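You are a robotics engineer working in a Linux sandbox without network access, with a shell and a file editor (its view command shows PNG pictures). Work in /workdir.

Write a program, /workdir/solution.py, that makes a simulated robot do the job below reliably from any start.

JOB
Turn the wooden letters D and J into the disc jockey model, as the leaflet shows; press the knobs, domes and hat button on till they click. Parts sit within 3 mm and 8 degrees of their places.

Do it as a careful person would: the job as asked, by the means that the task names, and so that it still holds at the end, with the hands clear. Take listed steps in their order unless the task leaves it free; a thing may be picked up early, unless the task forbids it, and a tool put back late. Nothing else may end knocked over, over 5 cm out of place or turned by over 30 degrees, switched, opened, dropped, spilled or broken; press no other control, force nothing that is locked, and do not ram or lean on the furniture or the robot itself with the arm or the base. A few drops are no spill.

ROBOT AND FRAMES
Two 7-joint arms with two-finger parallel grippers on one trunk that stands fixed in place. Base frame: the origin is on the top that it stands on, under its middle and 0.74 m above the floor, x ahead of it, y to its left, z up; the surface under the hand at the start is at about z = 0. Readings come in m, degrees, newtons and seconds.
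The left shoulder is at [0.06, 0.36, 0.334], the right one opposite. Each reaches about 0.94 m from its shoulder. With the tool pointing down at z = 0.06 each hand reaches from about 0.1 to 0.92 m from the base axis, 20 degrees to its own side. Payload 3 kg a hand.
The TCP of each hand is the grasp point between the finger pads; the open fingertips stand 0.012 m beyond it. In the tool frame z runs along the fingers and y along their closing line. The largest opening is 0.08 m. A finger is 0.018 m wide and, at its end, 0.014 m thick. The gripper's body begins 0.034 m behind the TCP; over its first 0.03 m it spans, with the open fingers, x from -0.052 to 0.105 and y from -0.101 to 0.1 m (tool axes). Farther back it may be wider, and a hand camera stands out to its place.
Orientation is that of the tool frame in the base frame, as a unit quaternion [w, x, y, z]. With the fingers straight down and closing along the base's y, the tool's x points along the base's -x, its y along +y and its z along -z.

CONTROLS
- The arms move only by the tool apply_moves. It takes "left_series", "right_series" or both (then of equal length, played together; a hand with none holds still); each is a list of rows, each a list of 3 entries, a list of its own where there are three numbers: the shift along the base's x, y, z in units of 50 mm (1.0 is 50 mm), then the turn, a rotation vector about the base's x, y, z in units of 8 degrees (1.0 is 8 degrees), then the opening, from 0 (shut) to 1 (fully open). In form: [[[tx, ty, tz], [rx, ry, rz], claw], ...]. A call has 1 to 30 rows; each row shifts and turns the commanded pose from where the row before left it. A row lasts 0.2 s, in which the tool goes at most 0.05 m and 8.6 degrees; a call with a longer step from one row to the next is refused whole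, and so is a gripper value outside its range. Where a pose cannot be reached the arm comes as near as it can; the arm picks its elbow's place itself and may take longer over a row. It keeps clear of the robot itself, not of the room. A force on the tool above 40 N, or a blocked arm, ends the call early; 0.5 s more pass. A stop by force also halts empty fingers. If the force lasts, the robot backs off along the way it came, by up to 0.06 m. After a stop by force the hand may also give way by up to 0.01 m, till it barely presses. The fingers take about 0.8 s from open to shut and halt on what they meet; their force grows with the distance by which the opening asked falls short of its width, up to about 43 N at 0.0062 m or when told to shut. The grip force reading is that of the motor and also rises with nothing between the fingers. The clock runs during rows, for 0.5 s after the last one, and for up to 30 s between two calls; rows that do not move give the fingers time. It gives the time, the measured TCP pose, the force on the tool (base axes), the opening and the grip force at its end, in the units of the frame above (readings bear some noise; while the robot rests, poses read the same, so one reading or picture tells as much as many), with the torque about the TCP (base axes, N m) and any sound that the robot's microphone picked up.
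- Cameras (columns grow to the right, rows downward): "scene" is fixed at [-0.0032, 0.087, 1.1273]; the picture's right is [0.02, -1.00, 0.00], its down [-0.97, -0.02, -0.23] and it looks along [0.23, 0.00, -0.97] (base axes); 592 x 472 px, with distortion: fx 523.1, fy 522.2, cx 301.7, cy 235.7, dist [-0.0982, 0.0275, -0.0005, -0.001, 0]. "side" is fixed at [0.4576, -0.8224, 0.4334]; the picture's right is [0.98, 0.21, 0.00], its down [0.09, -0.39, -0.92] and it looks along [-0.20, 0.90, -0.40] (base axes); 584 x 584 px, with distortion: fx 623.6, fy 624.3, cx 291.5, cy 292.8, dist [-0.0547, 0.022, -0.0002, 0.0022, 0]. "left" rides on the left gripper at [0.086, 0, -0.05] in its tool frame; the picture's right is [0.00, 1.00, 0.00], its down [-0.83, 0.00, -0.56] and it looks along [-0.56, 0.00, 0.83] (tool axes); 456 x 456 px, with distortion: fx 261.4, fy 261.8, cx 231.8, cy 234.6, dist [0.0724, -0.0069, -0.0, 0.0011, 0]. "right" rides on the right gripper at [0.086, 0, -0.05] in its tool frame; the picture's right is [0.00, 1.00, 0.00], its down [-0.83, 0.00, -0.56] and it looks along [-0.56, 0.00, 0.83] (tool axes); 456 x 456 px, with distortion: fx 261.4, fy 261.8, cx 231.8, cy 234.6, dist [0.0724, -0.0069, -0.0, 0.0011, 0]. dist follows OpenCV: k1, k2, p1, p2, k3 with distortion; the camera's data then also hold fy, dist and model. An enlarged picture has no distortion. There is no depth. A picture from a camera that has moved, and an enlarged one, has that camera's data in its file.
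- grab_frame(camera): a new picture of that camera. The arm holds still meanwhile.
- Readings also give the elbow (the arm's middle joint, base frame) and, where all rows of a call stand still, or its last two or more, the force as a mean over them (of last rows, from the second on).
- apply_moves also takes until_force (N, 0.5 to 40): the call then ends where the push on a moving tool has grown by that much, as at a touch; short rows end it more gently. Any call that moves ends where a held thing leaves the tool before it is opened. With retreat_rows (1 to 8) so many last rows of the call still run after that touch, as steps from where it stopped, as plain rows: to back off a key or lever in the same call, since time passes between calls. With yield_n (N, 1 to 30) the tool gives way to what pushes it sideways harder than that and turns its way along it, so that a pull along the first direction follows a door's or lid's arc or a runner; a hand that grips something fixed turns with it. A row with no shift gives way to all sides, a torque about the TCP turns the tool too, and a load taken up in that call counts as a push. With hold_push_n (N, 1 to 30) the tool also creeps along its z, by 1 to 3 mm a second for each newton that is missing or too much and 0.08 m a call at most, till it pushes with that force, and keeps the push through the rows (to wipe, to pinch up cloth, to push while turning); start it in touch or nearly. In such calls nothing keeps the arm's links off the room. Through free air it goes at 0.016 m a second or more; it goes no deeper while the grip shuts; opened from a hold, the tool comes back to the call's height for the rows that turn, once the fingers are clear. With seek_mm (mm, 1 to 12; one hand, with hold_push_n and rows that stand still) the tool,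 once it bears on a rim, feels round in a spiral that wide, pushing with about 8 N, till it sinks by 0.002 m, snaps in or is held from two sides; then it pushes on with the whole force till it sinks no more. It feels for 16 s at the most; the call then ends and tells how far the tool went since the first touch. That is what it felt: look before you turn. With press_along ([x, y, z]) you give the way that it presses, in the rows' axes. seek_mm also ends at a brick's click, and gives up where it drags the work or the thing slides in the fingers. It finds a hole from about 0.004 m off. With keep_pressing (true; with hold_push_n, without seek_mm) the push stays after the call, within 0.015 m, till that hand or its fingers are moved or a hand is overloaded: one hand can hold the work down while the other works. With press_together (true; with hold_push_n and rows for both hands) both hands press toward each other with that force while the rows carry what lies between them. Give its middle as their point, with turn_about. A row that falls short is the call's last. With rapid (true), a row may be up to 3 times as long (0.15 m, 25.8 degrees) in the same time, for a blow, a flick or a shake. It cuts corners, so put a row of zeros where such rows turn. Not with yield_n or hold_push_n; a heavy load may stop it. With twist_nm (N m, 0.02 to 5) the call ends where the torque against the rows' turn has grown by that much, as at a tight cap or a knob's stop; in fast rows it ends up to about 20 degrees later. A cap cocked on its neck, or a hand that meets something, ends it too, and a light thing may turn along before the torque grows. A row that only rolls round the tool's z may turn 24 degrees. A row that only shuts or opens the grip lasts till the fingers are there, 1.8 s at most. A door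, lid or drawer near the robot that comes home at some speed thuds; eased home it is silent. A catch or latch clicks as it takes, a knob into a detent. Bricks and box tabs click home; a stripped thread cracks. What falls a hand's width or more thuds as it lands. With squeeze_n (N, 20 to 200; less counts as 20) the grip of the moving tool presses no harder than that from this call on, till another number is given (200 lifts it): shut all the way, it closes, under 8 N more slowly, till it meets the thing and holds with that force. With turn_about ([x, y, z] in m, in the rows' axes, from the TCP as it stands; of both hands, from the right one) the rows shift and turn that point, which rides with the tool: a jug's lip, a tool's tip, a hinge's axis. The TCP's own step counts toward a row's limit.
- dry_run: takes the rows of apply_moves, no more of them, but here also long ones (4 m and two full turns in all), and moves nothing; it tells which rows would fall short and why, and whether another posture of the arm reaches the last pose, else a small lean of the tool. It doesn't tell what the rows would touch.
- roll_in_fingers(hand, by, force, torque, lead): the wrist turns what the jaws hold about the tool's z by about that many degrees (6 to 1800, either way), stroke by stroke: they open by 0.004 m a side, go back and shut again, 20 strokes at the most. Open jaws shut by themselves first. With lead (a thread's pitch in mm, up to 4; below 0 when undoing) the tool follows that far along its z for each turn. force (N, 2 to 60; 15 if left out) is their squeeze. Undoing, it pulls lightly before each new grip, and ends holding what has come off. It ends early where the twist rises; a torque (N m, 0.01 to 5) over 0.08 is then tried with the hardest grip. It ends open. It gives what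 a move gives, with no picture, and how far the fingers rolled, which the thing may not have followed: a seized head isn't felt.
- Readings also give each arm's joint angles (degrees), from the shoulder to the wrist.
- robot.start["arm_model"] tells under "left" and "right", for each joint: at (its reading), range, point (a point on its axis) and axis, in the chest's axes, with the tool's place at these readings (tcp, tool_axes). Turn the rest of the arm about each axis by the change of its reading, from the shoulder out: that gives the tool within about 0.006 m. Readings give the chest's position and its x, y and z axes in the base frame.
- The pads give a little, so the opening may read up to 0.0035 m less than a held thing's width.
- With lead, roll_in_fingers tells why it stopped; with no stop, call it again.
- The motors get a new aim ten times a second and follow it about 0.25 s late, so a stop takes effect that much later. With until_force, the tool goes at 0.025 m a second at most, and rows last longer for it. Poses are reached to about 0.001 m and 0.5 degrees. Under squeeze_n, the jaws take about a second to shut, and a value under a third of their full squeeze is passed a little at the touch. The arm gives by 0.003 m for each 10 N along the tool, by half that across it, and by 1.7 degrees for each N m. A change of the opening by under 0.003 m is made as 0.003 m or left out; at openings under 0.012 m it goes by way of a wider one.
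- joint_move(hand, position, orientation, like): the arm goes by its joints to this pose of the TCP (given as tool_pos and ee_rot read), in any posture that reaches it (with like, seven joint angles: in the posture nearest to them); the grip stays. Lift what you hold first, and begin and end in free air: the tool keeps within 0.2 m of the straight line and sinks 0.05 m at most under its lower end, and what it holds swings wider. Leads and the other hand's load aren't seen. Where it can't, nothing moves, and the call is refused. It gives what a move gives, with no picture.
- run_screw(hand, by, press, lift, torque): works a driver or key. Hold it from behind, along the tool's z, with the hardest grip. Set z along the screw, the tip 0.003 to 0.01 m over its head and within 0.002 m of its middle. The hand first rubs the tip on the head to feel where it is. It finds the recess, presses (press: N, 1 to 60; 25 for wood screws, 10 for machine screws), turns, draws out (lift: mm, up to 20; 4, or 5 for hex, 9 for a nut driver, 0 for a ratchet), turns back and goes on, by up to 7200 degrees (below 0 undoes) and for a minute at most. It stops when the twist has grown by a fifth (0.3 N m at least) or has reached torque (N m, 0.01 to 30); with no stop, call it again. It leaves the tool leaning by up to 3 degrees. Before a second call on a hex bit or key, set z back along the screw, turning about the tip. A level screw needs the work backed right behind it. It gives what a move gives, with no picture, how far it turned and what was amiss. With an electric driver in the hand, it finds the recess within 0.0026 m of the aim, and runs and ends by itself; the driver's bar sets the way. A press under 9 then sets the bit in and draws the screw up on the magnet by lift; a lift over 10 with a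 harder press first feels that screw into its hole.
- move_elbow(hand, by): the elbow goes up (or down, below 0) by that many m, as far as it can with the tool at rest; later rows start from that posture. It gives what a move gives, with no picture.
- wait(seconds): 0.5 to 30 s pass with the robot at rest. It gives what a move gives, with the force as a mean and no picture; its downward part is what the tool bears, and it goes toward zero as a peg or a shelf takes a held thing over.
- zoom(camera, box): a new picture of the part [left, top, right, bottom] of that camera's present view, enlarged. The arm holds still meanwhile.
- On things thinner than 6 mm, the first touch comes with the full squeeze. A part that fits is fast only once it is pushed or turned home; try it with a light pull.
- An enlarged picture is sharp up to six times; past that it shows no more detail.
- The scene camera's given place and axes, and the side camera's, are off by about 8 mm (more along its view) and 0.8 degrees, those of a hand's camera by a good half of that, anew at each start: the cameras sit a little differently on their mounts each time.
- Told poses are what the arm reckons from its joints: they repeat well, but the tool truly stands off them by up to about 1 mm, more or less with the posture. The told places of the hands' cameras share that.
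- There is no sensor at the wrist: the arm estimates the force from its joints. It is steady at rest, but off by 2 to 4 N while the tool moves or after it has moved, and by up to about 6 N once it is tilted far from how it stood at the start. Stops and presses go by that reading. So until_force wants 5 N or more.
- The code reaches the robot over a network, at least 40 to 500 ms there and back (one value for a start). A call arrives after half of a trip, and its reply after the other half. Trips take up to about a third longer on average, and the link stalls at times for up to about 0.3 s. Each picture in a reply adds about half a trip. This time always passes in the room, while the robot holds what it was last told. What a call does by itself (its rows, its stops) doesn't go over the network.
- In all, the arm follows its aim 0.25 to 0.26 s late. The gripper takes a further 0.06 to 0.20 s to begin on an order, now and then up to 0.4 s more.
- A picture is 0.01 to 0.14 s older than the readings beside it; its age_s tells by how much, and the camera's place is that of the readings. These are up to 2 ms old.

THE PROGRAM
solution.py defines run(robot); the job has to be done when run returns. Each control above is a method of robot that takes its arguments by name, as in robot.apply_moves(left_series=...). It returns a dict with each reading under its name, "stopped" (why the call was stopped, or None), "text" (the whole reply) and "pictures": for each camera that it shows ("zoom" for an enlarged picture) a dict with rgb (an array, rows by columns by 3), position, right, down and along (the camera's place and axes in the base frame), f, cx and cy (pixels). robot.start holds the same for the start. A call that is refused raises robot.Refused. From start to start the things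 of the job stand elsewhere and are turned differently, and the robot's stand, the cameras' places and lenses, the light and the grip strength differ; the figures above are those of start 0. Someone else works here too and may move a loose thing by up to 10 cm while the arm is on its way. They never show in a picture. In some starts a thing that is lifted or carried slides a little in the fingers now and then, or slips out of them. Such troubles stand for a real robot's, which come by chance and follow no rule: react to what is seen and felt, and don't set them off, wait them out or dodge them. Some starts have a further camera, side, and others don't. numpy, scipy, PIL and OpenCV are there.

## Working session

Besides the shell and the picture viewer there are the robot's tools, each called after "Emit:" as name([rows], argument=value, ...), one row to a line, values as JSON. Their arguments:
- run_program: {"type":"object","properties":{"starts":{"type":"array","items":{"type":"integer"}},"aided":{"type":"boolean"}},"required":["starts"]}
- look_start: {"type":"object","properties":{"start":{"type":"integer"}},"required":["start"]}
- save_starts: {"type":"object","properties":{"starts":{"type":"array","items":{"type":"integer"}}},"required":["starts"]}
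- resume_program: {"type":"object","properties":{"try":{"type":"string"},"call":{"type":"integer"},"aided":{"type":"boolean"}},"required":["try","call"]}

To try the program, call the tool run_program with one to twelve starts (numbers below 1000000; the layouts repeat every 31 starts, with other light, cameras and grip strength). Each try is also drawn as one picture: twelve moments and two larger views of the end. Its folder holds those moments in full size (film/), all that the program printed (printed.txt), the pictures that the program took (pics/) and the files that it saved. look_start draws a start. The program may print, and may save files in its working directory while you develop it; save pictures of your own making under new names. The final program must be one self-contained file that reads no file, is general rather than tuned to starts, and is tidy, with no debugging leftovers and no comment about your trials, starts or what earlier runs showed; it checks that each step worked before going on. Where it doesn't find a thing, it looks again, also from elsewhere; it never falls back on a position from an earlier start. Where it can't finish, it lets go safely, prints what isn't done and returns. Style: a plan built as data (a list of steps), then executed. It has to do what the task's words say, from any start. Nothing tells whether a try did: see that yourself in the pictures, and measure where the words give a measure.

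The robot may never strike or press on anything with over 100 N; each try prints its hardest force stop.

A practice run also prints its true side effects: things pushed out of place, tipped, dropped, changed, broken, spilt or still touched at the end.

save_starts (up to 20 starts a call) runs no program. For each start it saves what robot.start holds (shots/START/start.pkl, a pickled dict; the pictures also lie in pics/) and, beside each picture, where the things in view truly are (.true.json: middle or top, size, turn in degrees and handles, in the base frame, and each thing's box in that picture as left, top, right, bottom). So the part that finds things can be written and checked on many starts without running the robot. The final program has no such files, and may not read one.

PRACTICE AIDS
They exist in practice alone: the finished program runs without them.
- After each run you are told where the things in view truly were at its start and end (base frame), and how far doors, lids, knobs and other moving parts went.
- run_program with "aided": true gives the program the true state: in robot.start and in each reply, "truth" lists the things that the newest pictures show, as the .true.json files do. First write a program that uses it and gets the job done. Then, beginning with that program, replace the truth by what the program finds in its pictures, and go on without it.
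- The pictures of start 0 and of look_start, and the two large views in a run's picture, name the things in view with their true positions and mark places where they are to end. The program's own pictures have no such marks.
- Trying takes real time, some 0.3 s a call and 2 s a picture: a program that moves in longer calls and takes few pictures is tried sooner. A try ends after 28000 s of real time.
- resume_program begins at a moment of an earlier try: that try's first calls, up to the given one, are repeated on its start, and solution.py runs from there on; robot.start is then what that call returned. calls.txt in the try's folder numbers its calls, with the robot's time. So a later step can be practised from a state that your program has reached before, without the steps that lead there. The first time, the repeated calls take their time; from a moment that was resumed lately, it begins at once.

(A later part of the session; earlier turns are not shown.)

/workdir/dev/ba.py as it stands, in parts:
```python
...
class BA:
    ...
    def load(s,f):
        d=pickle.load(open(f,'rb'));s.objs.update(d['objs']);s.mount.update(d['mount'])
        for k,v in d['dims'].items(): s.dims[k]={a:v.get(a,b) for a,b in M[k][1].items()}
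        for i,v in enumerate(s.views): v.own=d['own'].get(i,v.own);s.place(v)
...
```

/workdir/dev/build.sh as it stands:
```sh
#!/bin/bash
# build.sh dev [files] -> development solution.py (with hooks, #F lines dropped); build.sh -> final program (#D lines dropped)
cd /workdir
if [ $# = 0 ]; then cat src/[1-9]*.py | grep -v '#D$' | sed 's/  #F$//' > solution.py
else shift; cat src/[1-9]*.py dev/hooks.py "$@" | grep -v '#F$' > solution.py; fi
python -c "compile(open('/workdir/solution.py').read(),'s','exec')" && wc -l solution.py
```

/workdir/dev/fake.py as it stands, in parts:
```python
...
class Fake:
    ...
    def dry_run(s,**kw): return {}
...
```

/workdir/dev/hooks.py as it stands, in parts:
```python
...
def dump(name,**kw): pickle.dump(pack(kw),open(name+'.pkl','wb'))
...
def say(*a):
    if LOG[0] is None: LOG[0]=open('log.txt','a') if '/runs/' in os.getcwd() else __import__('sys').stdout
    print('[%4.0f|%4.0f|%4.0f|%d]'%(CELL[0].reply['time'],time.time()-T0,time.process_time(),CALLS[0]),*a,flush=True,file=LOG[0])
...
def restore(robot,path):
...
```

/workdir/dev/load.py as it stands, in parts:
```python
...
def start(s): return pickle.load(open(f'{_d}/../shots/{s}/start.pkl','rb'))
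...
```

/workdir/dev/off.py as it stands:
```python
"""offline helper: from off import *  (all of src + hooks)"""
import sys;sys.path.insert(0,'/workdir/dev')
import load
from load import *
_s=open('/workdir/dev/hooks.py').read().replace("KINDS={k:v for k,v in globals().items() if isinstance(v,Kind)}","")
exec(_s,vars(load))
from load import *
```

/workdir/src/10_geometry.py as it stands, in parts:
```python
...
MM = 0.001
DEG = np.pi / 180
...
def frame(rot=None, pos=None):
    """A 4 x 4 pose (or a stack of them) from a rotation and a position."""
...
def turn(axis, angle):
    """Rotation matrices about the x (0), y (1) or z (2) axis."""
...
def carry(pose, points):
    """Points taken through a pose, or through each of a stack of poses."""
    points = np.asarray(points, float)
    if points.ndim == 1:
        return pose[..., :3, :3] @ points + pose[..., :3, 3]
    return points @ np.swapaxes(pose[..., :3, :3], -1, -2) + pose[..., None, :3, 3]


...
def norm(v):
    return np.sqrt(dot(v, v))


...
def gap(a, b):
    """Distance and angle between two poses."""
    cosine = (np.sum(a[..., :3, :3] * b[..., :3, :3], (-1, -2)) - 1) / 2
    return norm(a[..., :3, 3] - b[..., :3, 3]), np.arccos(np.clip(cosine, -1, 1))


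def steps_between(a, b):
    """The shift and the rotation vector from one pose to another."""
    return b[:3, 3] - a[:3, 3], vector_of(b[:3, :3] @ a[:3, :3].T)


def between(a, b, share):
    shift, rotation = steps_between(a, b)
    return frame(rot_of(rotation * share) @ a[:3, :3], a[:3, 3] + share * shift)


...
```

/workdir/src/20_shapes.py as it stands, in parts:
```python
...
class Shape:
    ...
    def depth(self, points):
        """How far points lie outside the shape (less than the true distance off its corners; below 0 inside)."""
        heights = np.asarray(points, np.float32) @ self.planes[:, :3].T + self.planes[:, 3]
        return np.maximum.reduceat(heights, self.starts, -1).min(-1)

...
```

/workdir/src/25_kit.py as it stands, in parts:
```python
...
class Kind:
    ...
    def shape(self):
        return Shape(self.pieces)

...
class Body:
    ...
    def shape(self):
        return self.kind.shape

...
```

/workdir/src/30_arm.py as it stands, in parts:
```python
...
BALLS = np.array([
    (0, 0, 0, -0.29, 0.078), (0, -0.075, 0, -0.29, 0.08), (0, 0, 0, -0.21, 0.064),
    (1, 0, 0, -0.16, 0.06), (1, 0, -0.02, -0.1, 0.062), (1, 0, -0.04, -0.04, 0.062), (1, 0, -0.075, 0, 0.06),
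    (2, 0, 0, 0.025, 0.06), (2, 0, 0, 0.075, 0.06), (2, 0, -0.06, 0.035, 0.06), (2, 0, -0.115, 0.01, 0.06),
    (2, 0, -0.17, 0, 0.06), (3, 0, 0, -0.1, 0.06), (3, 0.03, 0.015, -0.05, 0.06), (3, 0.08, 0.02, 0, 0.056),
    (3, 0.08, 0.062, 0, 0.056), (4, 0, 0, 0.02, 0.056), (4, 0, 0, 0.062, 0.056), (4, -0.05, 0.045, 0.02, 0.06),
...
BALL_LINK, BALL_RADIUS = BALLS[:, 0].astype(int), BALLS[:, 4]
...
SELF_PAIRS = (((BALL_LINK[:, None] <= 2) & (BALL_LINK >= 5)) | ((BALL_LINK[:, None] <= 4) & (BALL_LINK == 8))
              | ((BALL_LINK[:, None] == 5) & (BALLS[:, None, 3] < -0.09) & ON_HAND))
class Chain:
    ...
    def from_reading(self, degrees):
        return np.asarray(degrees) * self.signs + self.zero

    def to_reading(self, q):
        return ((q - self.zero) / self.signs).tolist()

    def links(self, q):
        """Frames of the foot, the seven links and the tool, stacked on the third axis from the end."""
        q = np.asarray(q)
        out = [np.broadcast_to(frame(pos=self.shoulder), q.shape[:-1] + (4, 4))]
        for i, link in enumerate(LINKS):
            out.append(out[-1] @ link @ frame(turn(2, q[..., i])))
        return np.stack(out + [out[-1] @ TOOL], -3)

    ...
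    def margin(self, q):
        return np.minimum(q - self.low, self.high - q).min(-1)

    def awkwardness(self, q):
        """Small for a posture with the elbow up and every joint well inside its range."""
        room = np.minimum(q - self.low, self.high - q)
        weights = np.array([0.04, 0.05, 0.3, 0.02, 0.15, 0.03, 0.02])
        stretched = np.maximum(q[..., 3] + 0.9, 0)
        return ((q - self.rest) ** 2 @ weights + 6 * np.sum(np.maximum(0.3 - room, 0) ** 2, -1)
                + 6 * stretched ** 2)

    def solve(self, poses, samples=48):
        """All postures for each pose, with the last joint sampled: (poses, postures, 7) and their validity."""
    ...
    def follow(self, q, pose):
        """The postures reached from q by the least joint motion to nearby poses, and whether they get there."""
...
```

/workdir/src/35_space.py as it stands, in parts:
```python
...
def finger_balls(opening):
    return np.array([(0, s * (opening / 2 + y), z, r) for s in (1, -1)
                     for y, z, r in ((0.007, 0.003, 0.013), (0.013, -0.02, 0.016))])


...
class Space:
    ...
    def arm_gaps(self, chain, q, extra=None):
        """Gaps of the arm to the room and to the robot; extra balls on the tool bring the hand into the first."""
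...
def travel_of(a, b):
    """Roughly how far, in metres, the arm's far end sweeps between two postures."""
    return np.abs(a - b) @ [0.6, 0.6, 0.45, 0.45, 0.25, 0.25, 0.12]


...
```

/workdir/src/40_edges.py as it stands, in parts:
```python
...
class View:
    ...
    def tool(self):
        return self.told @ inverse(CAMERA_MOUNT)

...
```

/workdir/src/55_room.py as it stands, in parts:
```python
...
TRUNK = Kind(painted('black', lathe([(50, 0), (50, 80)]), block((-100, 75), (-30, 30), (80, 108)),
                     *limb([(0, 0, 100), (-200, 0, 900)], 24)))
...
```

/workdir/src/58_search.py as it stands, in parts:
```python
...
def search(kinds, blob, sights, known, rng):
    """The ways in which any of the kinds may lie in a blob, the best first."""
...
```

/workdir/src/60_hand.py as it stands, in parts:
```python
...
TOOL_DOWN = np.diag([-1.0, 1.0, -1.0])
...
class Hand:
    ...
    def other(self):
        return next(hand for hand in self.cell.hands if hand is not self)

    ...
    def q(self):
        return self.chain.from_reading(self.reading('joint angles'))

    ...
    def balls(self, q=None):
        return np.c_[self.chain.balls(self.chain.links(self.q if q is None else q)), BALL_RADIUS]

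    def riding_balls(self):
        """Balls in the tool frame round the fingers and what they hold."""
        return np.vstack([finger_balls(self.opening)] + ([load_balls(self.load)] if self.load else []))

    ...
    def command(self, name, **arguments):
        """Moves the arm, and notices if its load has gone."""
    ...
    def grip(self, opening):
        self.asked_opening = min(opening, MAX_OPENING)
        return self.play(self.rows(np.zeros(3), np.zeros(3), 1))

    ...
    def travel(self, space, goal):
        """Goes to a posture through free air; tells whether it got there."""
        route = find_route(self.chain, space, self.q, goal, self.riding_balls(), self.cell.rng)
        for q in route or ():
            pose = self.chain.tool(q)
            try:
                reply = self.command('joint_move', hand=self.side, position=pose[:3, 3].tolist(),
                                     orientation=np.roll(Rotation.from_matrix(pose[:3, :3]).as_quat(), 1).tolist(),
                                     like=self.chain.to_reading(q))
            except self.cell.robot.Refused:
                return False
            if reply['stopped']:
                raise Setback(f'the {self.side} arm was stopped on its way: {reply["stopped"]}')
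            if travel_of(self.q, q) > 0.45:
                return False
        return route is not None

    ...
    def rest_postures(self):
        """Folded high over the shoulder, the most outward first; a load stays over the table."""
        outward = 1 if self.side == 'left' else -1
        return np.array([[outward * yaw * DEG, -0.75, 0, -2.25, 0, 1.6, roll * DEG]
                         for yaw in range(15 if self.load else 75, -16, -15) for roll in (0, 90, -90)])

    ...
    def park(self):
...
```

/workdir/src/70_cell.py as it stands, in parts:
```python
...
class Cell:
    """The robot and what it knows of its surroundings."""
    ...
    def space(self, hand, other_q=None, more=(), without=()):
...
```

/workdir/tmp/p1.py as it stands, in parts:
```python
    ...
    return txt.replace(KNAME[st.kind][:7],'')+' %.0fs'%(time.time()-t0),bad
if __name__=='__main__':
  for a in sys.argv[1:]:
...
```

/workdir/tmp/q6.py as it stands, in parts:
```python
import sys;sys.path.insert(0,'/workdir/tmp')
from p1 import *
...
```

```bash
cd /workdir; cat > dev/e9.py <<'E'
def run(robot):
    c=Cell(robot);out=[]
    L,R=c.hands
    c.corner=np.array([.7,.75,0])
    def probe(h,foot,az,lean,roll,skew=0,z=.012):
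        A=turn(2,az*DEG);Rr=A@turn(2,skew*DEG)@turn(1,lean*DEG)@TOOL_DOWN
        P0=frame(Rr,foot*[1,1,0]+A@[.25,0,0]+[0,0,.12]);P1=frame(Rr@turn(2,roll/2*DEG),P0[:3,3]);P2=frame(Rr@turn(2,roll*DEG),P0[:3,3])
        way=[P0,P1,P2]+[frame(P2[:3,:3],foot*[1,1,0]+A@[r,0,0]+[0,0,z]) for r in np.arange(.215,.084,-.005)]
        rows=[h.rows(*steps_between(a,b),1)[0] for a,b in zip([h.pose]+way,way)]
        try: t=robot.dry_run(**{h.side+'_series':rows})['text']
        except robot.Refused as e: t='REFUSED '+str(e)
        out.append(dict(side=h.side,az=az,lean=lean,roll=roll,skew=skew,text=t,way=way,q=h.q,oq=h.other.q));say(h.side,az,lean,roll,skew,t[:400].replace('\n',' / '))
    def go(h,q):
        pose=h.chain.tool(q)
        h.command('joint_move',hand=h.side,position=pose[:3,3].tolist(),orientation=np.roll(Rotation.from_matrix(pose[:3,:3]).as_quat(),1).tolist(),like=h.chain.to_reading(q))
    go(R,R.rest_postures()[0]);go(L,np.array([0,-.3,0,-2.3,0,2.0,0]))
    for az in (0,-90,75):
        for lean in (0,15,30,45,55):
            for roll in (0,90,180,-90,-180): probe(L,L.chain.shoulder,az,lean,roll)
    go(L,L.rest_postures()[6]);go(R,np.array([.9,0,0,-1.9,0,1.9,0.9]))
    for az in (0,-45,-90):
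        for lean in (0,15,30,45):
            for roll in (0,90,180,-90,-180): probe(R,L.chain.shoulder,az,lean,roll)
    pickle.dump(out,open('probe.pkl','wb'))
E
dev/build.sh dev dev/e9.py; pkill -f p1.py; cat tmp/pl/a.txt | sed -n '/layout 28 /,$p'
```

```text
3059 solution.py
layout 28 172s
  desk top | DRAG (228,417,13.4)y107 l 4.0 w0 45/45 | (242,431,13.4)y107 l 5.5 w54 45/45 30s
  right record TIGHT NONE (143,260,9.0)y151 76s
  raised arm | (350,-19,7.1)y127^90 r 6.0 w13 4/4 | (374,-44,8.3)y-49^90 l 3.2 w10 45/45 25s
  right speaker | (389,539,34.6)y129 l 3.9 w44 30/30 5s
layout 30 68s
  trousers | (497,31,20.1)y90^73 r 4.9 w38 17/0 | (164,98,12.0)y-120^90 l 1.8 w38 45/45 34s
  reaching arm | (96,-124,6.8)y-158 l 4.1 w10 0/0 3s
```

Emit:
run_program(starts=[0])

```text
start 0: the program ran to its end; ended at 60 s after 139 calls; force stops 0; side effects: none; picture: runs/031_start0/film.png
truly, at the start (base frame, m): model stage middle [0.222, 0.081, 0.015], turned -26.0 degrees; toy speaker middle [0.39, 0.457, 0.041], turned 105.0 degrees; desk leg middle [0.283, 0.243, 0.037], turned 120.0 degrees; toy speaker middle [0.442, 0.349, 0.039], turned -103.0 degrees; desk leg middle [0.321, 0.306, 0.037], turned 165.0 degrees; toy record middle [0.164, 0.524, 0.005], turned -62.0 degrees; desk top middle [0.255, 0.402, 0.015], turned -90.0 degrees; mixer block middle [0.524, 0.418, 0.011], turned 15.0 degrees; trouser block middle [0.413, -0.03, 0.028], turned 65.0 degrees; shirt block middle [0.208, -0.218, 0.03], turned 88.0 degrees; reaching arm middle [0.205, -0.285, 0.012], turned -90.0 degrees; raised arm middle [0.485, -0.145, 0.008], turned -124.0 degrees; j-shaped head middle [0.233, -0.34, 0.031], turned 13.0 degrees; d-shaped hat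 middle [0.338, -0.216, 0.031], turned 145.0 degrees; toy headphones middle [0.427, -0.324, 0.013], turned -97.0 degrees; mixer knob middle [0.218, 0.301, 0.014], turned -38.0 degrees
truly, at the end (base frame, m): model stage middle [0.222, 0.081, 0.015], turned -26.0 degrees; toy speaker middle [0.39, 0.457, 0.041], turned 105.0 degrees; desk leg middle [0.283, 0.243, 0.037], turned 120.0 degrees; toy speaker middle [0.442, 0.349, 0.039], turned -103.0 degrees; desk leg middle [0.321, 0.306, 0.037], turned 165.0 degrees; toy record middle [0.164, 0.524, 0.005], turned -62.0 degrees; desk top middle [0.255, 0.402, 0.015], turned -90.0 degrees; mixer block middle [0.524, 0.418, 0.011], turned 15.0 degrees; trouser block middle [0.413, -0.03, 0.028], turned 65.0 degrees; shirt block middle [0.208, -0.218, 0.03], turned 88.0 degrees; reaching arm middle [0.205, -0.285, 0.012], turned -90.0 degrees; raised arm middle [0.485, -0.145, 0.008], turned -124.0 degrees; j-shaped head middle [0.233, -0.34, 0.031], turned 13.0 degrees; d-shaped hat middle [0.338, -0.216, 0.031], turned 145.0 degrees; toy headphones middle [0.427, -0.324, 0.013], turned -97.0 degrees; mixer knob middle [0.218, 0.301, 0.014], turned -38.0 degrees
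```

```bash
cd /workdir; sed -n '1,4p;16,18p;80,82p' runs/031_start0/log.txt | cut -c1-520; python - <<'E'
import pickle
o=pickle.load(open('/workdir/runs/031_start0/probe.pkl','rb'))
print(o[17]['text'])
E
```

```text
[   6|   6|   0|2] left 0 0 0 0 left hand would fall short: row 1, 2, 3, 4, 5, 6, 7, 8, 9, 10, 11, 12, 13, 14, 15, 16, 17, 18, 19, 20, 21, 22, 23, 24, 25, 26, 27, 28, 29, 30 (row 1: the arm would meet the robot's body; short by 0.023 m and 0.0 degrees; no clear posture reaches the last pose from here)
[   6|   7|   0|2] left 0 0 90 0 left hand would fall short: row 1, 2, 3, 4, 5, 6, 7, 8, 9, 10, 11, 12, 13, 14, 15, 16, 17, 18, 19, 20, 21, 22, 23, 24, 25, 26, 27, 28, 29, 30 (row 1: the arm would meet the robot's body; short by 0.023 m and 0.0 degrees; no clear posture reaches the last pose from here)
[   6|   8|   0|2] left 0 0 180 0 left hand would fall short: row 1, 2, 3, 4, 5, 6, 7, 8, 9, 10, 11, 12, 13, 14, 15, 16, 17, 18, 19, 20, 21, 22, 23, 24, 25, 26, 27, 28, 29, 30 (row 1: the arm would meet the robot's body; short by 0.023 m and 0.0 degrees; no clear posture reaches the last pose from here)
[   6|   9|   0|2] left 0 0 -90 0 left hand would fall short: row 1, 2, 3, 4, 5, 6, 7, 8, 9, 10, 11, 12, 13, 14, 15, 16, 17, 18, 19, 20, 21, 22, 23, 24, 25, 26, 27, 28, 29, 30 (row 1: the arm would meet the robot's body; short by 0.023 m and 0.0 degrees; no clear posture reaches the last pose from here)
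[   6|  20|   0|2] left 0 45 0 0 left hand would fall short: row 21, 22, 23, 24, 25, 26, 27, 28, 29, 30 (row 21: the arm would meet the robot's body; short by 0.005 m and 0.0 degrees; no clear posture reaches the last pose from here; it does with the tool turned by [0.0, 30.0, 0.0] degrees about the base axes)
[   6|  21|   0|2] left 0 45 90 0 left hand would fall short: row 18, 19, 20, 21, 22, 23, 24, 25, 26, 27, 28, 29, 30 (row 18: the arm would meet the robot's body; short by 0.004 m and 0.0 degrees; no clear posture reaches the last pose from here)
[   6|  22|   0|2] left 0 45 180 0 left hand would fall short: row 27, 28, 29, 30 (row 27: the arm would meet the robot's body; short by 0.007 m and 0.0 degrees; no clear posture reaches the last pose from here; it does with the tool turned by [-15.0, 21.0, 15.0] degrees about the base axes)
[  39|  97|   1|4] right 0 0 -180 0 right hand would fall short: row 17, 18, 19, 20, 21, 22, 23, 24, 25, 26, 27, 28, 29, 30 (row 17: the arm would meet the robot's body; short by 0.004 m and 0.0 degrees; no clear posture reaches the last pose from here)
[  39|  98|   1|4] right 0 15 0 0 right hand would fall short: row 10, 11, 12, 13, 14, 15, 16, 17, 18, 19, 20, 21, 22, 23, 24, 25, 26, 27, 28, 29, 30 (row 10: the arm would meet the robot's body; short by 0.004 m and 0.0 degrees; no clear posture reaches the last pose from here)
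[  39|  99|   1|4] right 0 15 90 0 right hand would fall short: row 3, 4, 5, 6, 7, 8, 9, 10, 11, 12, 13, 14, 15, 16, 17, 18, 19, 20, 21, 22, 23, 24, 25, 26, 27, 28, 29, 30 (row 3: the arm would meet the other arm; short by 0.0 m and 25.0 degrees; no clear posture reaches the last pose from here)
left hand would fall short: row 27, 28, 29, 30 (row 27: the arm would meet the robot's body; short by 0.007 m and 0.0 degrees; no clear posture reaches the last pose from here; it does with the tool turned by [-15.0, 21.0, 15.0] degrees about the base axes)
```

```bash
cd /workdir; cat > tmp/q7.py <<'E'
import sys;sys.path.insert(0,'/workdir/tmp')
from p1 import *
import re
o=pickle.load(open('/workdir/runs/031_start0/probe.pkl','rb'))
c=Cell(types.SimpleNamespace(start=start(0)))
for d in o:
    h=c.hands[d['side']=='right'];ch=h.chain
    m=re.search(r'row ([\d, ]+) \(row \d+: ([^;]*); short by ([\d.]+) m and ([\d.]+)',d['text'])
    if not m: print(d['side'],d['az'],d['lean'],d['roll'],d['text'][:60]);continue
    rows=[int(x) for x in m[1].split(',')]
    if rows[0]<4: continue
    k=rows[0]-1;q=d['q'][None];prev=ch.tool(d['q'])
    P=between(d['way'][k],d['way'][k-1],min(1,float(m[3])/max(gap(d['way'][k],d['way'][k-1])[0],1e-6)))
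    for w in d['way'][:k]+[P]:
        for s in np.linspace(0,1,8)[1:]: q,ok=ch.follow(q,between(prev,w,s))
        prev=w
    B=ch.balls(ch.links(q))[0];F=finger_balls(.08);B=np.vstack([B,carry(ch.tool(q[0]),F[:,:3])]);Rr=np.r_[BALL_RADIUS,F[:,3]]
    oc=c.hands[0];OB=oc.chain.balls(oc.chain.links(q[0] if d['side']=='left' else d['oq']))
    G=norm(B[:,None]-OB[None])-Rr[:,None]-BALL_RADIUS[None]
    if d['side']=='left': G[~np.r_[SELF_PAIRS.T,np.repeat((BALL_LINK<=4)[None],4,0)]]=9
    i,j=np.unravel_index(G.argmin(),G.shape);r=norm((P[:3,3]-oc.chain.shoulder)[:2])
    print(d['side'][0],d['az'],d['lean'],d['roll'],'r %.0f'%(r/MM),m[2][14:],'| gap %.0f'%(G.min()/MM),(BALLS[i,:4]*[1,1000,1000,1000]).astype(int) if i<len(BALLS) else 'finger',(BALLS[j,:4]*[1,1000,1000,1000]).astype(int),'m %.0f'%(ch.margin(q[0])/DEG))
E
python tmp/q7.py
```

```text
l 0 15 0 r 189 meet the robot's body | gap 25 [  8  93   0 -60] [   0    0    0 -290] m -5
l 0 15 90 r 188 meet the robot's body | gap 23 [  8   0 -84 -52] [   0    0    0 -290] m -4
l 0 15 180 r 200 at its end (1 is at the shoulder) | gap 25 [  5   0  90 -55] [ 2  0  0 75] m -1
l 0 15 -90 r 188 meet the robot's body | gap 23 [  8   0  84 -52] [   0    0    0 -290] m -4
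l 0 30 0 r 160  end (1 is at the shoulder) | gap 24 [  8  93   0 -60] [   0    0    0 -210] m -0
l 0 30 90 r 168 meet the robot's body | gap 29 [  8   0 -84 -52] [   0    0    0 -290] m 1
l 0 30 180 r 144 its end (1 is at the shoulder) | gap 44 [  8 -38   0 -63] [   0    0    0 -290] m -3
l 0 30 -90 r 168 meet the robot's body | gap 29 [  8   0  84 -52] [   0    0    0 -290] m 1
l 0 30 -180 r 249 its end (1 is at the shoulder) | gap 89 [   5    0    0 -225] [   2    0 -170    0] m -60
l 0 45 0 r 135 meet the robot's body | gap 26 [  8  93   0 -60] [   0    0    0 -210] m 6
l 0 45 90 r 149 meet the robot's body | gap 23 finger [   0    0    0 -290] m 8
l 0 45 180 r 105 meet the robot's body | gap 24 [  8 -38   0 -63] [   0    0    0 -290] m 1
l 0 45 -90 r 149 meet the robot's body | gap 23 finger [   0    0    0 -290] m 8
l 0 45 -180 r 242 its end (1 is at the shoulder) | gap 111 [   5    0    0 -225] [   2    0 -170    0] m -60
l 0 55 0 r 115 meet the robot's body | gap 25 [  8  93   0 -60] [   0    0    0 -210] m 10
l 0 55 90 r 144 meet the robot's body | gap 24 finger [   0    0    0 -290] m 14
l 0 55 180 r 95 meet the robot's body | gap 18 finger [   0    0    0 -290] m 7
l 0 55 -90 r 144 meet the robot's body | gap 24 finger [   0    0    0 -290] m 14
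l 0 55 -180 r 233 its end (1 is at the shoulder) | gap 124 [   5    0    0 -225] [   2    0 -170    0] m -57
l -90 15 0 r 247 meet the robot's body | gap 64 [   5    0    0 -225] [   2    0 -170    0] m 1
l -90 15 90 r 249 meet the robot's body | gap 64 [   5    0    0 -225] [   2    0 -170    0] m 1
l -90 15 180 r 249 meet the robot's body | gap 63 [   5    0    0 -225] [   2    0 -170    0] m 1
l -90 30 0 r 163 meet the robot's body | gap 27 [  8  93   0 -60] [   0    0    0 -210] m 1
l -90 30 90 r 232 meet the robot's body | gap 84 [   5    0    0 -225] [   2    0 -170    0] m 9
l 75 15 0 r 179 meet the robot's body | gap 13 [  5   0  90 -55] [ 2  0  0 75] m -3
l 75 15 90 r 175 meet the robot's body | gap -2 [  5   0  90 -55] [ 2  0  0 75] m -1
l 75 15 180 r 227 at its end (1 is at the shoulder) | gap 31 [6 0 0 5] [ 2  0  0 75] m 0
l 75 15 -90 r 175 meet the robot's body | gap 11 [  8   0  84 -52] [   0    0    0 -290] m -6
l 75 30 0 r 150 meet the robot's body | gap 14 [  8  93   0 -60] [   0    0    0 -210] m -1
l 75 30 90 r 155 meet the robot's body | gap 17 [  8   0 -84 -52] [   0    0    0 -290] m 0
l 75 30 180 r 144 its end (1 is at the shoulder) | gap -2 [  5   0  90 -55] [ 2  0  0 75] m -0
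l 75 30 -90 r 155 meet the robot's body | gap 17 [  8   0  84 -52] [   0    0    0 -290] m -0
l 75 30 -180 r 249 its end (1 is at the shoulder) | gap 89 [   5    0    0 -225] [   2    0 -170    0] m -64
l 75 45 0 r 124 meet the robot's body | gap 15 [  8  93   0 -60] [   0    0    0 -210] m 5
l 75 45 90 r 139 meet the robot's body | gap 13 finger [   0    0    0 -290] m 7
l 75 45 180 r 95 meet the robot's body | gap 14 [  8 -38   0 -63] [   0    0    0 -290] m 1
l 75 45 -90 r 139 meet the robot's body | gap 13 finger [   0    0    0 -290] m 8
l 75 45 -180 r 242 its end (1 is at the shoulder) | gap 111 [   5    0    0 -225] [   2    0 -170    0] m -54
l 75 55 0 r 105 meet the robot's body | gap 15 [  8  93   0 -60] [   0    0    0 -210] m 9
l 75 55 90 r 130 meet the robot's body | gap 10 finger [   0    0    0 -290] m 13
left 75 55 180 every row is in reach
l 75 55 -90 r 133 meet the robot's body | gap 13 finger [   0    0    0 -290] m 14
l 75 55 -180 r 233 its end (1 is at the shoulder) | gap 127 [   5    0    0 -225] [   2    0 -170    0] m -36
r 0 0 0 r 210 meet the robot's body | gap 1 [ 5  0 80  0] [   1    0  -20 -100] m 36
r 0 0 -90 r 205 meet the robot's body | gap 11 [ 5  0 80  0] [   1    0  -20 -100] m 34
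r 0 0 -180 r 154 meet the robot's body | gap -6 [ 5  0 80  0] [   1    0  -20 -100] m 33
r 0 15 0 r 189 meet the robot's body | gap 1 [  5   0  90 -55] [  1   0 -75   0] m 34
r 0 15 -90 r 185 meet the robot's body | gap 14 [  5   0  90 -55] [  1   0 -75   0] m 31
r 0 15 -180 r 140 meet the robot's body | gap -1 [ 5  0 80  0] [  1   0 -40 -40] m 29
r 0 30 0 r 160 meet the robot's body | gap 15 [  5   0  90 -55] [  1   0 -75   0] m 30
r 0 30 -90 r 165 meet the robot's body | gap 26 [  8   0  84 -52] [   0    0    0 -290] m 27
r 0 30 -180 r 124 meet the robot's body | gap 12 [ 5  0 80  0] [  1   0 -40 -40] m 27
r -45 0 0 r 213 meet the robot's body | gap 23 [  8  93   0 -60] [   0    0    0 -290] m -9
r -45 0 -90 r 208 meet the robot's body | gap 22 [  8   0  84 -52] [   0    0    0 -290] m 58
r -45 0 -180 r 155 meet the other arm | gap -0 [ 6 88 40  0] [  1   0 -75   0] m 50
r -45 15 0 r 190 meet the robot's body | gap 26 [  8  93   0 -60] [   0    0    0 -290] m 18
r -45 15 -90 r 189 meet the robot's body | gap 24 [  8   0  84 -52] [   0    0    0 -290] m 49
r -45 15 -180 r 140 meet the robot's body | gap 21 [  8 -38   0 -63] [   0    0    0 -290] m 50
r -45 30 0 r 164 meet the robot's body | gap 28 [  8  93   0 -60] [   0    0    0 -210] m 49
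r -45 30 -90 r 169 meet the robot's body | gap 30 [  8   0  84 -52] [   0    0    0 -290] m 45
r -45 30 -180 r 125 meet the robot's body | gap 25 [  8 -38   0 -63] [   0    0    0 -290] m 42
r -45 45 0 r 135 meet the robot's body | gap 26 [  8  93   0 -60] [   0    0    0 -210] m 53
r -45 45 -90 r 150 meet the robot's body | gap 24 finger [   0    0    0 -290] m 52
r -45 45 -180 r 108 meet the robot's body | gap 21 [ 5  0 80  0] [  1   0 -75   0] m 47
r -90 30 0 r 160 meet the robot's body | gap 24 [  8  93   0 -60] [   0    0    0 -210] m 27
r -90 30 90 r 232 meet the robot's body | gap 80 [ 5  0 80  0] [  1   0 -75   0] m -5
```

```bash
cd /workdir; cat > dev/e9.py <<'E'
def run(robot):
    c=Cell(robot);o=restore(None,'/workdir/runs/030_start31/cp_stock.pkl');CELL[:]=[c]
    c.corner,c.doubt,c.furniture,c.model,c.loose,c.cloth=o.corner,.03,o.furniture,o.model,o.loose,o.cloth
    rng=np.random.default_rng(int(robot.start['left_gripper_width']*1e6)+int(robot.start['pictures']['scene']['f']*100))
    global BERTH
    for h in c.hands: h.grip(.04)
    for rep in range(4):
      h=c.hands[rep%2];h.other.park();sp=c.space(h);sp.other_balls[:,3]-=.02;B=BERTH;BERTH=B*0;n=0
      while n<45:
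        foot=c.hands[rng.integers(2)].chain.shoulder*[1,1,0];az=rng.uniform(-100,100)*DEG
        R=turn(2,az+rng.normal(0,.8))@turn(1,rng.uniform(0,50)*DEG)@TOOL_DOWN@turn(2,rng.uniform(0,7))
        P=frame(R,foot+turn(2,az)@[rng.uniform(.12,.3),0,rng.uniform(.12,.2)])
        q,v=h.chain.solve(P[None],24);q=q[v]
        if not len(q): continue
        room,own=sp.arm_gaps(h.chain,q,h.riding_balls());q=q[(room>.02)&(own>.008)&(own<.06)&(h.chain.awkwardness(q)<2.5)]
        if not len(q): continue
        q=q[np.argmin(h.chain.awkwardness(q)+rng.normal(0,.2,len(q)))]
        n+=1;h.travel(sp,q)
      BERTH=B
E
dev/build.sh dev dev/e9.py
```

```text
3054 solution.py
```

Emit:
run_program(starts=[0,31])

```text
start 0: the program ran to its end; ended at 1187 s after 415 calls; force stops 0; side effects: none; picture: runs/032_start0/film.png
truly, at the start (base frame, m): model stage middle [0.222, 0.081, 0.015], turned -26.0 degrees; toy speaker middle [0.39, 0.457, 0.041], turned 105.0 degrees; desk leg middle [0.283, 0.243, 0.037], turned 120.0 degrees; toy speaker middle [0.442, 0.349, 0.039], turned -103.0 degrees; desk leg middle [0.321, 0.306, 0.037], turned 165.0 degrees; toy record middle [0.164, 0.524, 0.005], turned -62.0 degrees; desk top middle [0.255, 0.402, 0.015], turned -90.0 degrees; mixer block middle [0.524, 0.418, 0.011], turned 15.0 degrees; trouser block middle [0.413, -0.03, 0.028], turned 65.0 degrees; shirt block middle [0.208, -0.218, 0.03], turned 88.0 degrees; reaching arm middle [0.205, -0.285, 0.012], turned -90.0 degrees; raised arm middle [0.485, -0.145, 0.008], turned -124.0 degrees; j-shaped head middle [0.233, -0.34, 0.031], turned 13.0 degrees; d-shaped hat middle [0.338, -0.216, 0.031], turned 145.0 degrees; toy headphones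 middle [0.427, -0.324, 0.013], turned -97.0 degrees; mixer knob middle [0.218, 0.301, 0.014], turned -38.0 degrees
truly, at the end (base frame, m): model stage middle [0.222, 0.081, 0.015], turned -26.0 degrees; toy speaker middle [0.39, 0.457, 0.041], turned 105.0 degrees; desk leg middle [0.283, 0.243, 0.037], turned 120.0 degrees; toy speaker middle [0.442, 0.349, 0.039], turned -103.0 degrees; desk leg middle [0.321, 0.306, 0.037], turned 165.0 degrees; toy record middle [0.164, 0.524, 0.005], turned -62.0 degrees; desk top middle [0.255, 0.402, 0.015], turned -90.0 degrees; mixer block middle [0.524, 0.418, 0.011], turned 15.0 degrees; trouser block middle [0.413, -0.03, 0.028], turned 65.0 degrees; shirt block middle [0.208, -0.218, 0.03], turned 88.0 degrees; reaching arm middle [0.205, -0.285, 0.012], turned -90.0 degrees; raised arm middle [0.485, -0.145, 0.008], turned -124.0 degrees; j-shaped head middle [0.233, -0.34, 0.031], turned 13.0 degrees; d-shaped hat middle [0.338, -0.216, 0.031], turned 145.0 degrees; toy headphones middle [0.427, -0.324, 0.013], turned -97.0 degrees; mixer knob middle [0.218, 0.301, 0.014], turned -38.0 degrees

start 31: the program ran to its end; ended at 1101 s after 407 calls; force stops 0; side effects: none; picture: runs/032_start31/film.png
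truly, at the start (base frame, m): model stage middle [0.222, 0.082, 0.015], turned -26.0 degrees; toy speaker middle [0.39, 0.457, 0.041], turned 105.0 degrees; desk leg middle [0.283, 0.243, 0.037], turned 120.0 degrees; toy speaker middle [0.442, 0.349, 0.039], turned -103.0 degrees; desk leg middle [0.321, 0.306, 0.037], turned 165.0 degrees; toy record middle [0.163, 0.524, 0.005], turned -62.0 degrees; desk top middle [0.255, 0.402, 0.015], turned -90.0 degrees; mixer block middle [0.524, 0.419, 0.011], turned 15.0 degrees; trouser block middle [0.413, -0.029, 0.028], turned 65.0 degrees; shirt block middle [0.208, -0.218, 0.03], turned 88.0 degrees; reaching arm middle [0.206, -0.285, 0.012], turned -90.0 degrees; raised arm middle [0.485, -0.145, 0.008], turned -124.0 degrees; j-shaped head middle [0.233, -0.34, 0.031], turned 13.0 degrees; d-shaped hat middle [0.338, -0.216, 0.031], turned 145.0 degrees; toy headphones middle [0.427, -0.324, 0.013], turned -97.0 degrees; mixer knob middle [0.218, 0.301, 0.014], turned -38.0 degrees
truly, at the end (base frame, m): model stage middle [0.222, 0.082, 0.015], turned -26.0 degrees; toy speaker middle [0.39, 0.457, 0.041], turned 105.0 degrees; desk leg middle [0.283, 0.243, 0.037], turned 120.0 degrees; toy speaker middle [0.442, 0.349, 0.039], turned -103.0 degrees; desk leg middle [0.321, 0.306, 0.037], turned 165.0 degrees; toy record middle [0.163, 0.524, 0.005], turned -62.0 degrees; desk top middle [0.255, 0.402, 0.015], turned -90.0 degrees; mixer block middle [0.524, 0.419, 0.011], turned 15.0 degrees; trouser block middle [0.413, -0.029, 0.028], turned 65.0 degrees; shirt block middle [0.208, -0.218, 0.03], turned 88.0 degrees; reaching arm middle [0.206, -0.285, 0.012], turned -90.0 degrees; raised arm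 middle [0.485, -0.145, 0.008], turned -124.0 degrees; j-shaped head middle [0.233, -0.34, 0.031], turned 13.0 degrees; d-shaped hat middle [0.338, -0.216, 0.031], turned 145.0 degrees; toy headphones middle [0.427, -0.324, 0.013], turned -97.0 degrees; mixer knob middle [0.218, 0.301, 0.014], turned -38.0 degrees
```

```bash
cd /workdir; cat > tmp/q8.py <<'E'
import sys;sys.path.insert(0,'/workdir/tmp')
from p1 import *
def moves(f):
    with open(f,'rb') as F:
        while True:
            try: yield pickle.load(F)
            except EOFError: return
c=Cell(types.SimpleNamespace(start=start(0)))
def gaps(h,q,oq,op):
    ch=h.chain;L=ch.links(q);F=finger_balls(op);B=np.concatenate([ch.balls(L),carry(L[:,8],F[:,:3])],1);Rr=np.r_[BALL_RADIUS,F[:,3]];link=np.r_[BALL_LINK,[8]*4]
    o=h.other.chain;OB=o.balls(o.links(oq));mv=link>=4
    col=min(((norm((B-s)[...,:2])-Rr)[:,mv]+9*(B[:,mv,2]-Rr[mv]>.334)).min() for s in (ch.shoulder,o.shoulder))
    G=norm(B[:,:,None]-OB[None,None])-Rr[:,None]-BALL_RADIUS;G=G[:,link>=2]
    S=norm(B[:,:len(BALLS),None]-B[:,None])-BALL_RADIUS[:,None]-Rr;S=np.where(np.c_[SELF_PAIRS,np.repeat(BALL_LINK[:,None]<=4,4,1)],S,9)
    tr=TRUNK.shape.depth(B[:,mv].reshape(-1,3)).reshape(len(q),-1)-Rr[mv]
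    return np.array([col,G[...,BALL_LINK<2].min(),G[...,BALL_LINK>=2].min(),S[:,BALL_LINK<2].min(),S[:,BALL_LINK>=2].min(),tr.min()])/MM
if __name__=='__main__':
  D=[]
  for f in sum((glob.glob(f'/workdir/runs/{a}*/moves.pkl') for a in sys.argv[1:]),[]):
    for m in moves(f):
        h=c.hands[m['hand']=='right'];q=h.chain.from_reading(m['like']);q0=m['before'][h.side];oq=m['before'][h.other.side];op=m['opening'][h.side]
        q1=m['after'][h.side] if m['ok'] else q
        D.append((m['ok'],h.side,gaps(h,q[None],oq,op),gaps(h,np.linspace(q0,q,30),oq,op),gaps(h,q1[None],oq,op),travel_of(q1,q),h.chain.margin(q)/DEG,np.array(m['position']),q,q0))
  print(len(D),sum(not d[0] for d in D))
  print('col, other0, other2, self0, self2, trunk')
  for d in D:
    if not d[0]: print(d[1][0],d[2].round().astype(int),d[3].round().astype(int),'m%.0f'%d[6],(d[7]/MM).round().astype(int),d[8].round(1),'%.2f'%travel_of(d[8],d[9]))
  A=np.array([d[4] for d in D if d[0]]);print('accepted (as reached) percentiles');print(np.percentile(A,[0,1,3,10,30],axis=0).round())
  A=np.array([d[3] for d in D if d[0]]);print('accepted path');print(np.percentile(A,[0,1,3,10,30],axis=0).round())
  print('deviation',np.percentile([d[5] for d in D if d[0]],[50,80,90,97,100]))
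E
python tmp/q8.py 032
```

```text
818 62
col, other0, other2, self0, self2, trunk
l [ 98  46  21 375 146 150] [ 98  46  19 342 146 150] m41 [ 253 -350  149] [-1.   1.  -0.4 -1.   0.2  1.8  0.2] 1.39
l [ 77  25  29 260 161  82] [ 77  25  15 242 147  82] m45 [ 113 -207  172] [-1.3  0.2 -0.2 -2.2 -0.3  2.6  2.7] 1.55
l [170 632 503 120  42 320] [170 632 497 120  42 287] m3 [314 458 141] [-0.6 -1.   1.3 -3.   1.2  2.1 -0.2] 0.92
l [113 415 322  49  43  85] [113 415 322  49  40  85] m3 [136 254 133] [-2.  -1.3  1.5 -3.   1.   1.3  2.5] 2.46
l [146 106  37 384 162  84] [146 106  37 306 160  84] m54 [ 261 -350  187] [-1.5  0.8  0.4 -1.3 -0.7  2.  -0.2] 1.26
l [169 280 176  53 100  26] [157 280 158  42  83  26] m16 [136 139 144] [-0.1 -1.4 -1.6 -2.8 -0.9  1.5 -0.5] 1.63
l [125  84  17 295 192 185] [125  84  17 295 141 179] m13 [ 229 -287  190] [-0.3  0.9 -1.1 -1.7  0.6  2.2  3.4] 0.70
l [136 404 290  98  16 104] [136 313 162  98  16 104] m2 [201 203 200] [-1.9 -1.4  1.1 -3.   1.   1.4 -1.8] 2.08
l [142  84  55 351 168 145] [142  84  36 108 114 145] m39 [ 271 -271  141] [-1.2  0.7 -0.  -1.6 -0.3  2.1  3. ] 2.63
l [166 524 406 111  48 186] [146 511 346 111  21 142] m4 [ 32 593 166] [ 0.5 -1.6  1.4 -3.   1.3  1.2  3. ] 0.89
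l [ 92  37  45 240 163  87] [ 92  37  45 234 149  70] m48 [ 125 -252  138] [-0.7  0.5 -0.7 -2.2 -0.8  2.9 -0.9] 1.01
l [116  69  10 381 150  92] [116  69  10 360 150  92] m50 [ 239 -349  158] [-1.4  0.8  0.1 -1.2 -0.3  1.9 -0.5] 1.02
l [196 312 123  78 104  68] [196 275  55  78 104  50] m15 [217 115 284] [-0.1 -1.5 -1.2 -2.7 -0.6  1.7  2.4] 1.50
l [108  68  13 315 169 121] [108  68  13 311 157 121] m39 [ 250 -385  173] [-0.8  0.8 -0.6 -1.7 -0.4  3.  -1.4] 1.09
r [151  22 106 371 151 177] [146  19  97 369 133 140] m50 [268 292 128] [ 0.7  0.9  0.8 -1.6 -0.7  2.1 -0.7] 1.05
r [118  23  32 321 162  33] [118  23  32 282 162  33] m2 [125 139 134] [ 1.   0.5  0.7 -2.1  2.2  3.7 -1.8] 1.04
l [153  99  53 374 148 100] [153  99  53 364 100 100] m13 [ 293 -263  169] [-1.4  0.7  0.3 -1.4 -0.2  1.8 -1.8] 1.13
l [ 75 361 252  15   8  52] [ 75 229 140  15   8  52] m7 [122 187 124] [-2.6 -0.2  1.  -2.9 -2.6  3.6  0.7] 1.95
l [130  74  57 357 150 145] [124  74  13 299 150 145] m54 [ 250 -316  121] [-1.1  0.8 -0.1 -1.5 -0.4  2.1 -0.7] 1.08
l [156 131  29 389 183  75] [156 131  29 321 183  75] m41 [ 386 -405  152] [-1.4  1.   0.3 -1.1  0.3  2.4 -0. ] 1.48
l [159  99  57 381 172 128] [149  94  50 337 153 128] m23 [ 283 -487  144] [-1.   1.3 -0.6 -0.7  0.1  2.3 -0.2] 1.12
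l [ 83  24  16 236 131  34] [ 83  24  10 236 131  28] m34 [ 100 -162  116] [-0.4  1.1 -1.4 -2.1  1.4  1.6  0.6] 0.86
l [152 630 502 106  44 277] [133 630 502  91  31 277] m2 [312 407 197] [-0.8 -1.3  1.2 -3.   1.1  1.7 -1.2] 0.58
l [189 131  61 386 160  29] [189 131  61 318 138  29] m43 [ 324 -293  143] [-1.8  1.   0.9 -1.4 -0.9  1.9 -0. ] 1.38
l [168 421 366 135  43 110] [168 359 184 135  43 107] m2 [217 185 181] [-1.8 -1.7  1.4 -3.   1.2  1.4  2.7] 1.07
l [121  75  50 245 121  66] [121  75  50 184 103  66] m13 [ 110 -188  193] [-2.2  0.3  0.7 -2.6  0.2  3.5  3.4] 2.10
l [ 60  13  19 313 168 124] [ 60  13  17 246 163 102] m36 [ 174 -405  127] [-0.6  1.1 -0.9 -1.6  0.4  3.   2.7] 1.07
l [8960  605  276  278  158  183] [8960  411  167  263  158  183] m29 [122 116 798] [-0.6 -1.2 -0.2 -2.1 -0.5  2.   0.3] 0.92
r [127  11  97 385 154 204] [127  11  97 365 143 148] m49 [267 314 158] [ 0.8  0.9  0.7 -1.4 -0.4  2.  -0.4] 0.69
r [ 95   9  94 379 176 162] [ 95   9  94 358 172 162] m42 [214 452 162] [ 1.4  1.  -0.2 -1.1  1.2  2.2  0. ] 0.75
r [100  15  99 377 140 172] [100  15  99 326 140 128] m26 [252 311 136] [ 0.5  1.1  1.2 -1.5 -1.   1.9  1.6] 1.42
r [144  26  71 269 141  86] [144  26  65 229 141  34] m51 [236 124 118] [ 2.   0.6 -0.8 -2.   0.5  2.  -1.5] 0.77
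r [ 87  13  40 302 163  61] [ 87  13  40 276 137  61] m46 [ 51 225 185] [ 0.9  0.3  0.7 -2.2  0.2  2.7 -0.7] 1.50
r [103  10  62 314 176 109] [103  10  62 296 138 103] m63 [155 265 179] [ 1.3  0.4  0.  -1.9  0.8  2.3  0.7] 1.19
r [143  25  81 292 182 124] [143  25  76 292 173  94] m52 [225 266 154] [ 1.5  0.5 -0.2 -2.   1.2  2.6 -2.7] 0.76
l [ 71  18  35 232 155  75] [ 71  18  35 227 137  59] m40 [  47 -234  146] [-1.   0.4 -0.6 -2.3  0.3  3.   0.7] 0.64
l [ 91 510 445  36  34 162] [ 91 510 333  36  34 136] m2 [203 328 125] [-1.5 -1.1  1.4 -3.   1.   1.5 -1.4] 2.41
l [152  91  16 180 137  60] [143  86  16 154 135  43] m33 [  56 -140  193] [-0.2  0.1 -1.3 -2.5  0.4  2.6  2.1] 1.27
l [165 384 292 112  35  70] [165 384 292 112  35  70] m2 [187 132 134] [-2.  -1.1  1.4 -3.   1.3  2.   0.2] 1.58
l [106 634 504  46  37 367] [106 606 418  46  27 291] m4 [122 507 127] [-0.4 -0.9  1.4 -3.   1.1  1.4 -1.8] 1.24
l [148  89  52 397 138  80] [148  89  52 364 127  80] m31 [ 302 -359  123] [-1.4  1.2  0.4 -0.7 -0.5  1.7  0.2] 1.31
l [160 599 459 123  39 300] [160 599 459 123  39 300] m2 [171 553 173] [ 0.2 -1.4  1.3 -3.   1.   1.6  2.5] 0.36
l [119  78  18 279 181 144] [119  78  18 264 138 121] m26 [ 172 -240  186] [-0.2  1.  -1.3 -1.8  0.4  2.1  3.2] 0.84
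l [172 131  48 380 147  50] [172 131  48 328 138  50] m54 [ 288 -349  186] [-1.7  0.8  0.6 -1.5 -0.8  2.2  2. ] 1.29
l [153 574 441  95  33 266] [ 86 574 441  36  31 266] m2 [185 591 146] [ 0.3 -1.5  1.6 -3.   1.3  1.9  0.9] 0.85
l [ 80  22  22 361 158 197] [ 80  22  16 328 158 197] m21 [ 227 -401  129] [-0.7  1.4 -1.2 -1.   1.   1.9 -0.2] 1.71
l [105 635 450  46  16 401] [105 573 386  32  16 208] m4 [ 90 536 126] [-0.2 -0.1  1.4 -2.8 -2.7  3.7  0.2] 1.42
r [ 92 502 417  16  34 360] [ 92 416 411  16  34 156] m3 [ 242 -420  259] [ 0.4  0.8 -1.7 -3.   1.   0.6  2. ] 1.43
l [141 100  21 347 164 147] [141 100  21 305 108 147] m65 [ 238 -269  186] [-1.2  0.6 -0.1 -1.6 -0.   1.9  0.9] 1.68
l [158 115  53 383 132 138] [158 115  53 294 132 138] m40 [ 324 -384  192] [-1.1  1.  -0.3 -0.9  0.3  1.9 -0.9] 2.36
l [113  58  11 372 148 129] [113  58  11 306 136 129] m49 [ 206 -303  151] [-1.1  0.9 -0.2 -1.2 -0.1  1.7  1.1] 1.30
l [111  55  21 375 141 121] [111  55  21 306 118 121] m50 [ 270 -300  164] [-1.2  0.9 -0.2 -1.2  0.2  1.7  2.7] 1.49
l [108  50  23 214 148  63] [105  49  23 142 109  61] m26 [  60 -154  137] [-0.8  0.3 -0.7 -2.4  0.5  2.6  3.2] 1.76
l [134  74  48 378 138  79] [134  74  48 257 127  79] m13 [ 268 -233  139] [-1.5  0.8  0.4 -1.4 -0.3  1.7 -1.8] 2.18
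l [159 571 407 103  46 258] [152 571 407 103  46 245] m3 [122 616 155] [ 0.4 -1.1  1.3 -3.   1.1  2.   0.9] 1.47
l [159 635 506 119  46 377] [159 635 409 119  37 291] m2 [248 516 200] [-0.3 -1.4  1.2 -3.   1.1  1.6 -0.2] 2.38
l [ 97  48  15 368 128 182] [ 97  48  15 342 128 177] m13 [ 191 -416  154] [-0.8  1.5 -1.5 -0.9  1.1  1.7  1.6] 1.12
l [147  89  50 381 165 107] [144  86  50 323 159 107] m48 [ 315 -351  144] [-1.3  0.9  0.1 -1.2 -0.1  2.1  0.2] 1.09
l [145  89  55 390 144  99] [145  89  51 283 143  99] m39 [ 288 -411  125] [-1.3  1.1  0.1 -1.  -0.5  2.1 -1.2] 2.16
r [135  11  90 392 177 208] [135  11  90 290 154 208] m39 [273 365 188] [ 1.1  0.9  0.2 -1.   0.   1.8 -3. ] 1.51
r [137 382 301  88  16  56] [ 77 360 241  41  16  40] m6 [   1 -115  293] [ 1.8 -0.6  0.9 -2.9 -0.8  1.7  1.1] 0.66
r [102  25  67 334 162 145] [102  25  67 227 143  95] m60 [171 295 149] [ 0.7  0.6  0.7 -1.9  0.2  2.7 -0.9] 1.77
accepted (as reached) percentiles
[[ 61.   9.   9.   9.   8.  17.]
 [ 85.  14.  16.  18.  19.  24.]
 [ 98.  27.  34.  26.  32.  31.]
 [118.  60.  77.  44.  51.  58.]
 [153. 288. 214.  99.  81. 135.]]
accepted path
[[ 61.   9.   9.   9.   8.  13.]
 [ 72.  12.  12.  13.  16.  19.]
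 [ 88.  16.  19.  19.  19.  23.]
 [104.  39.  45.  31.  39.  38.]
 [128. 184. 139.  55.  68.  77.]]
deviation [0.037 0.082 0.109 0.147 3.371]
```

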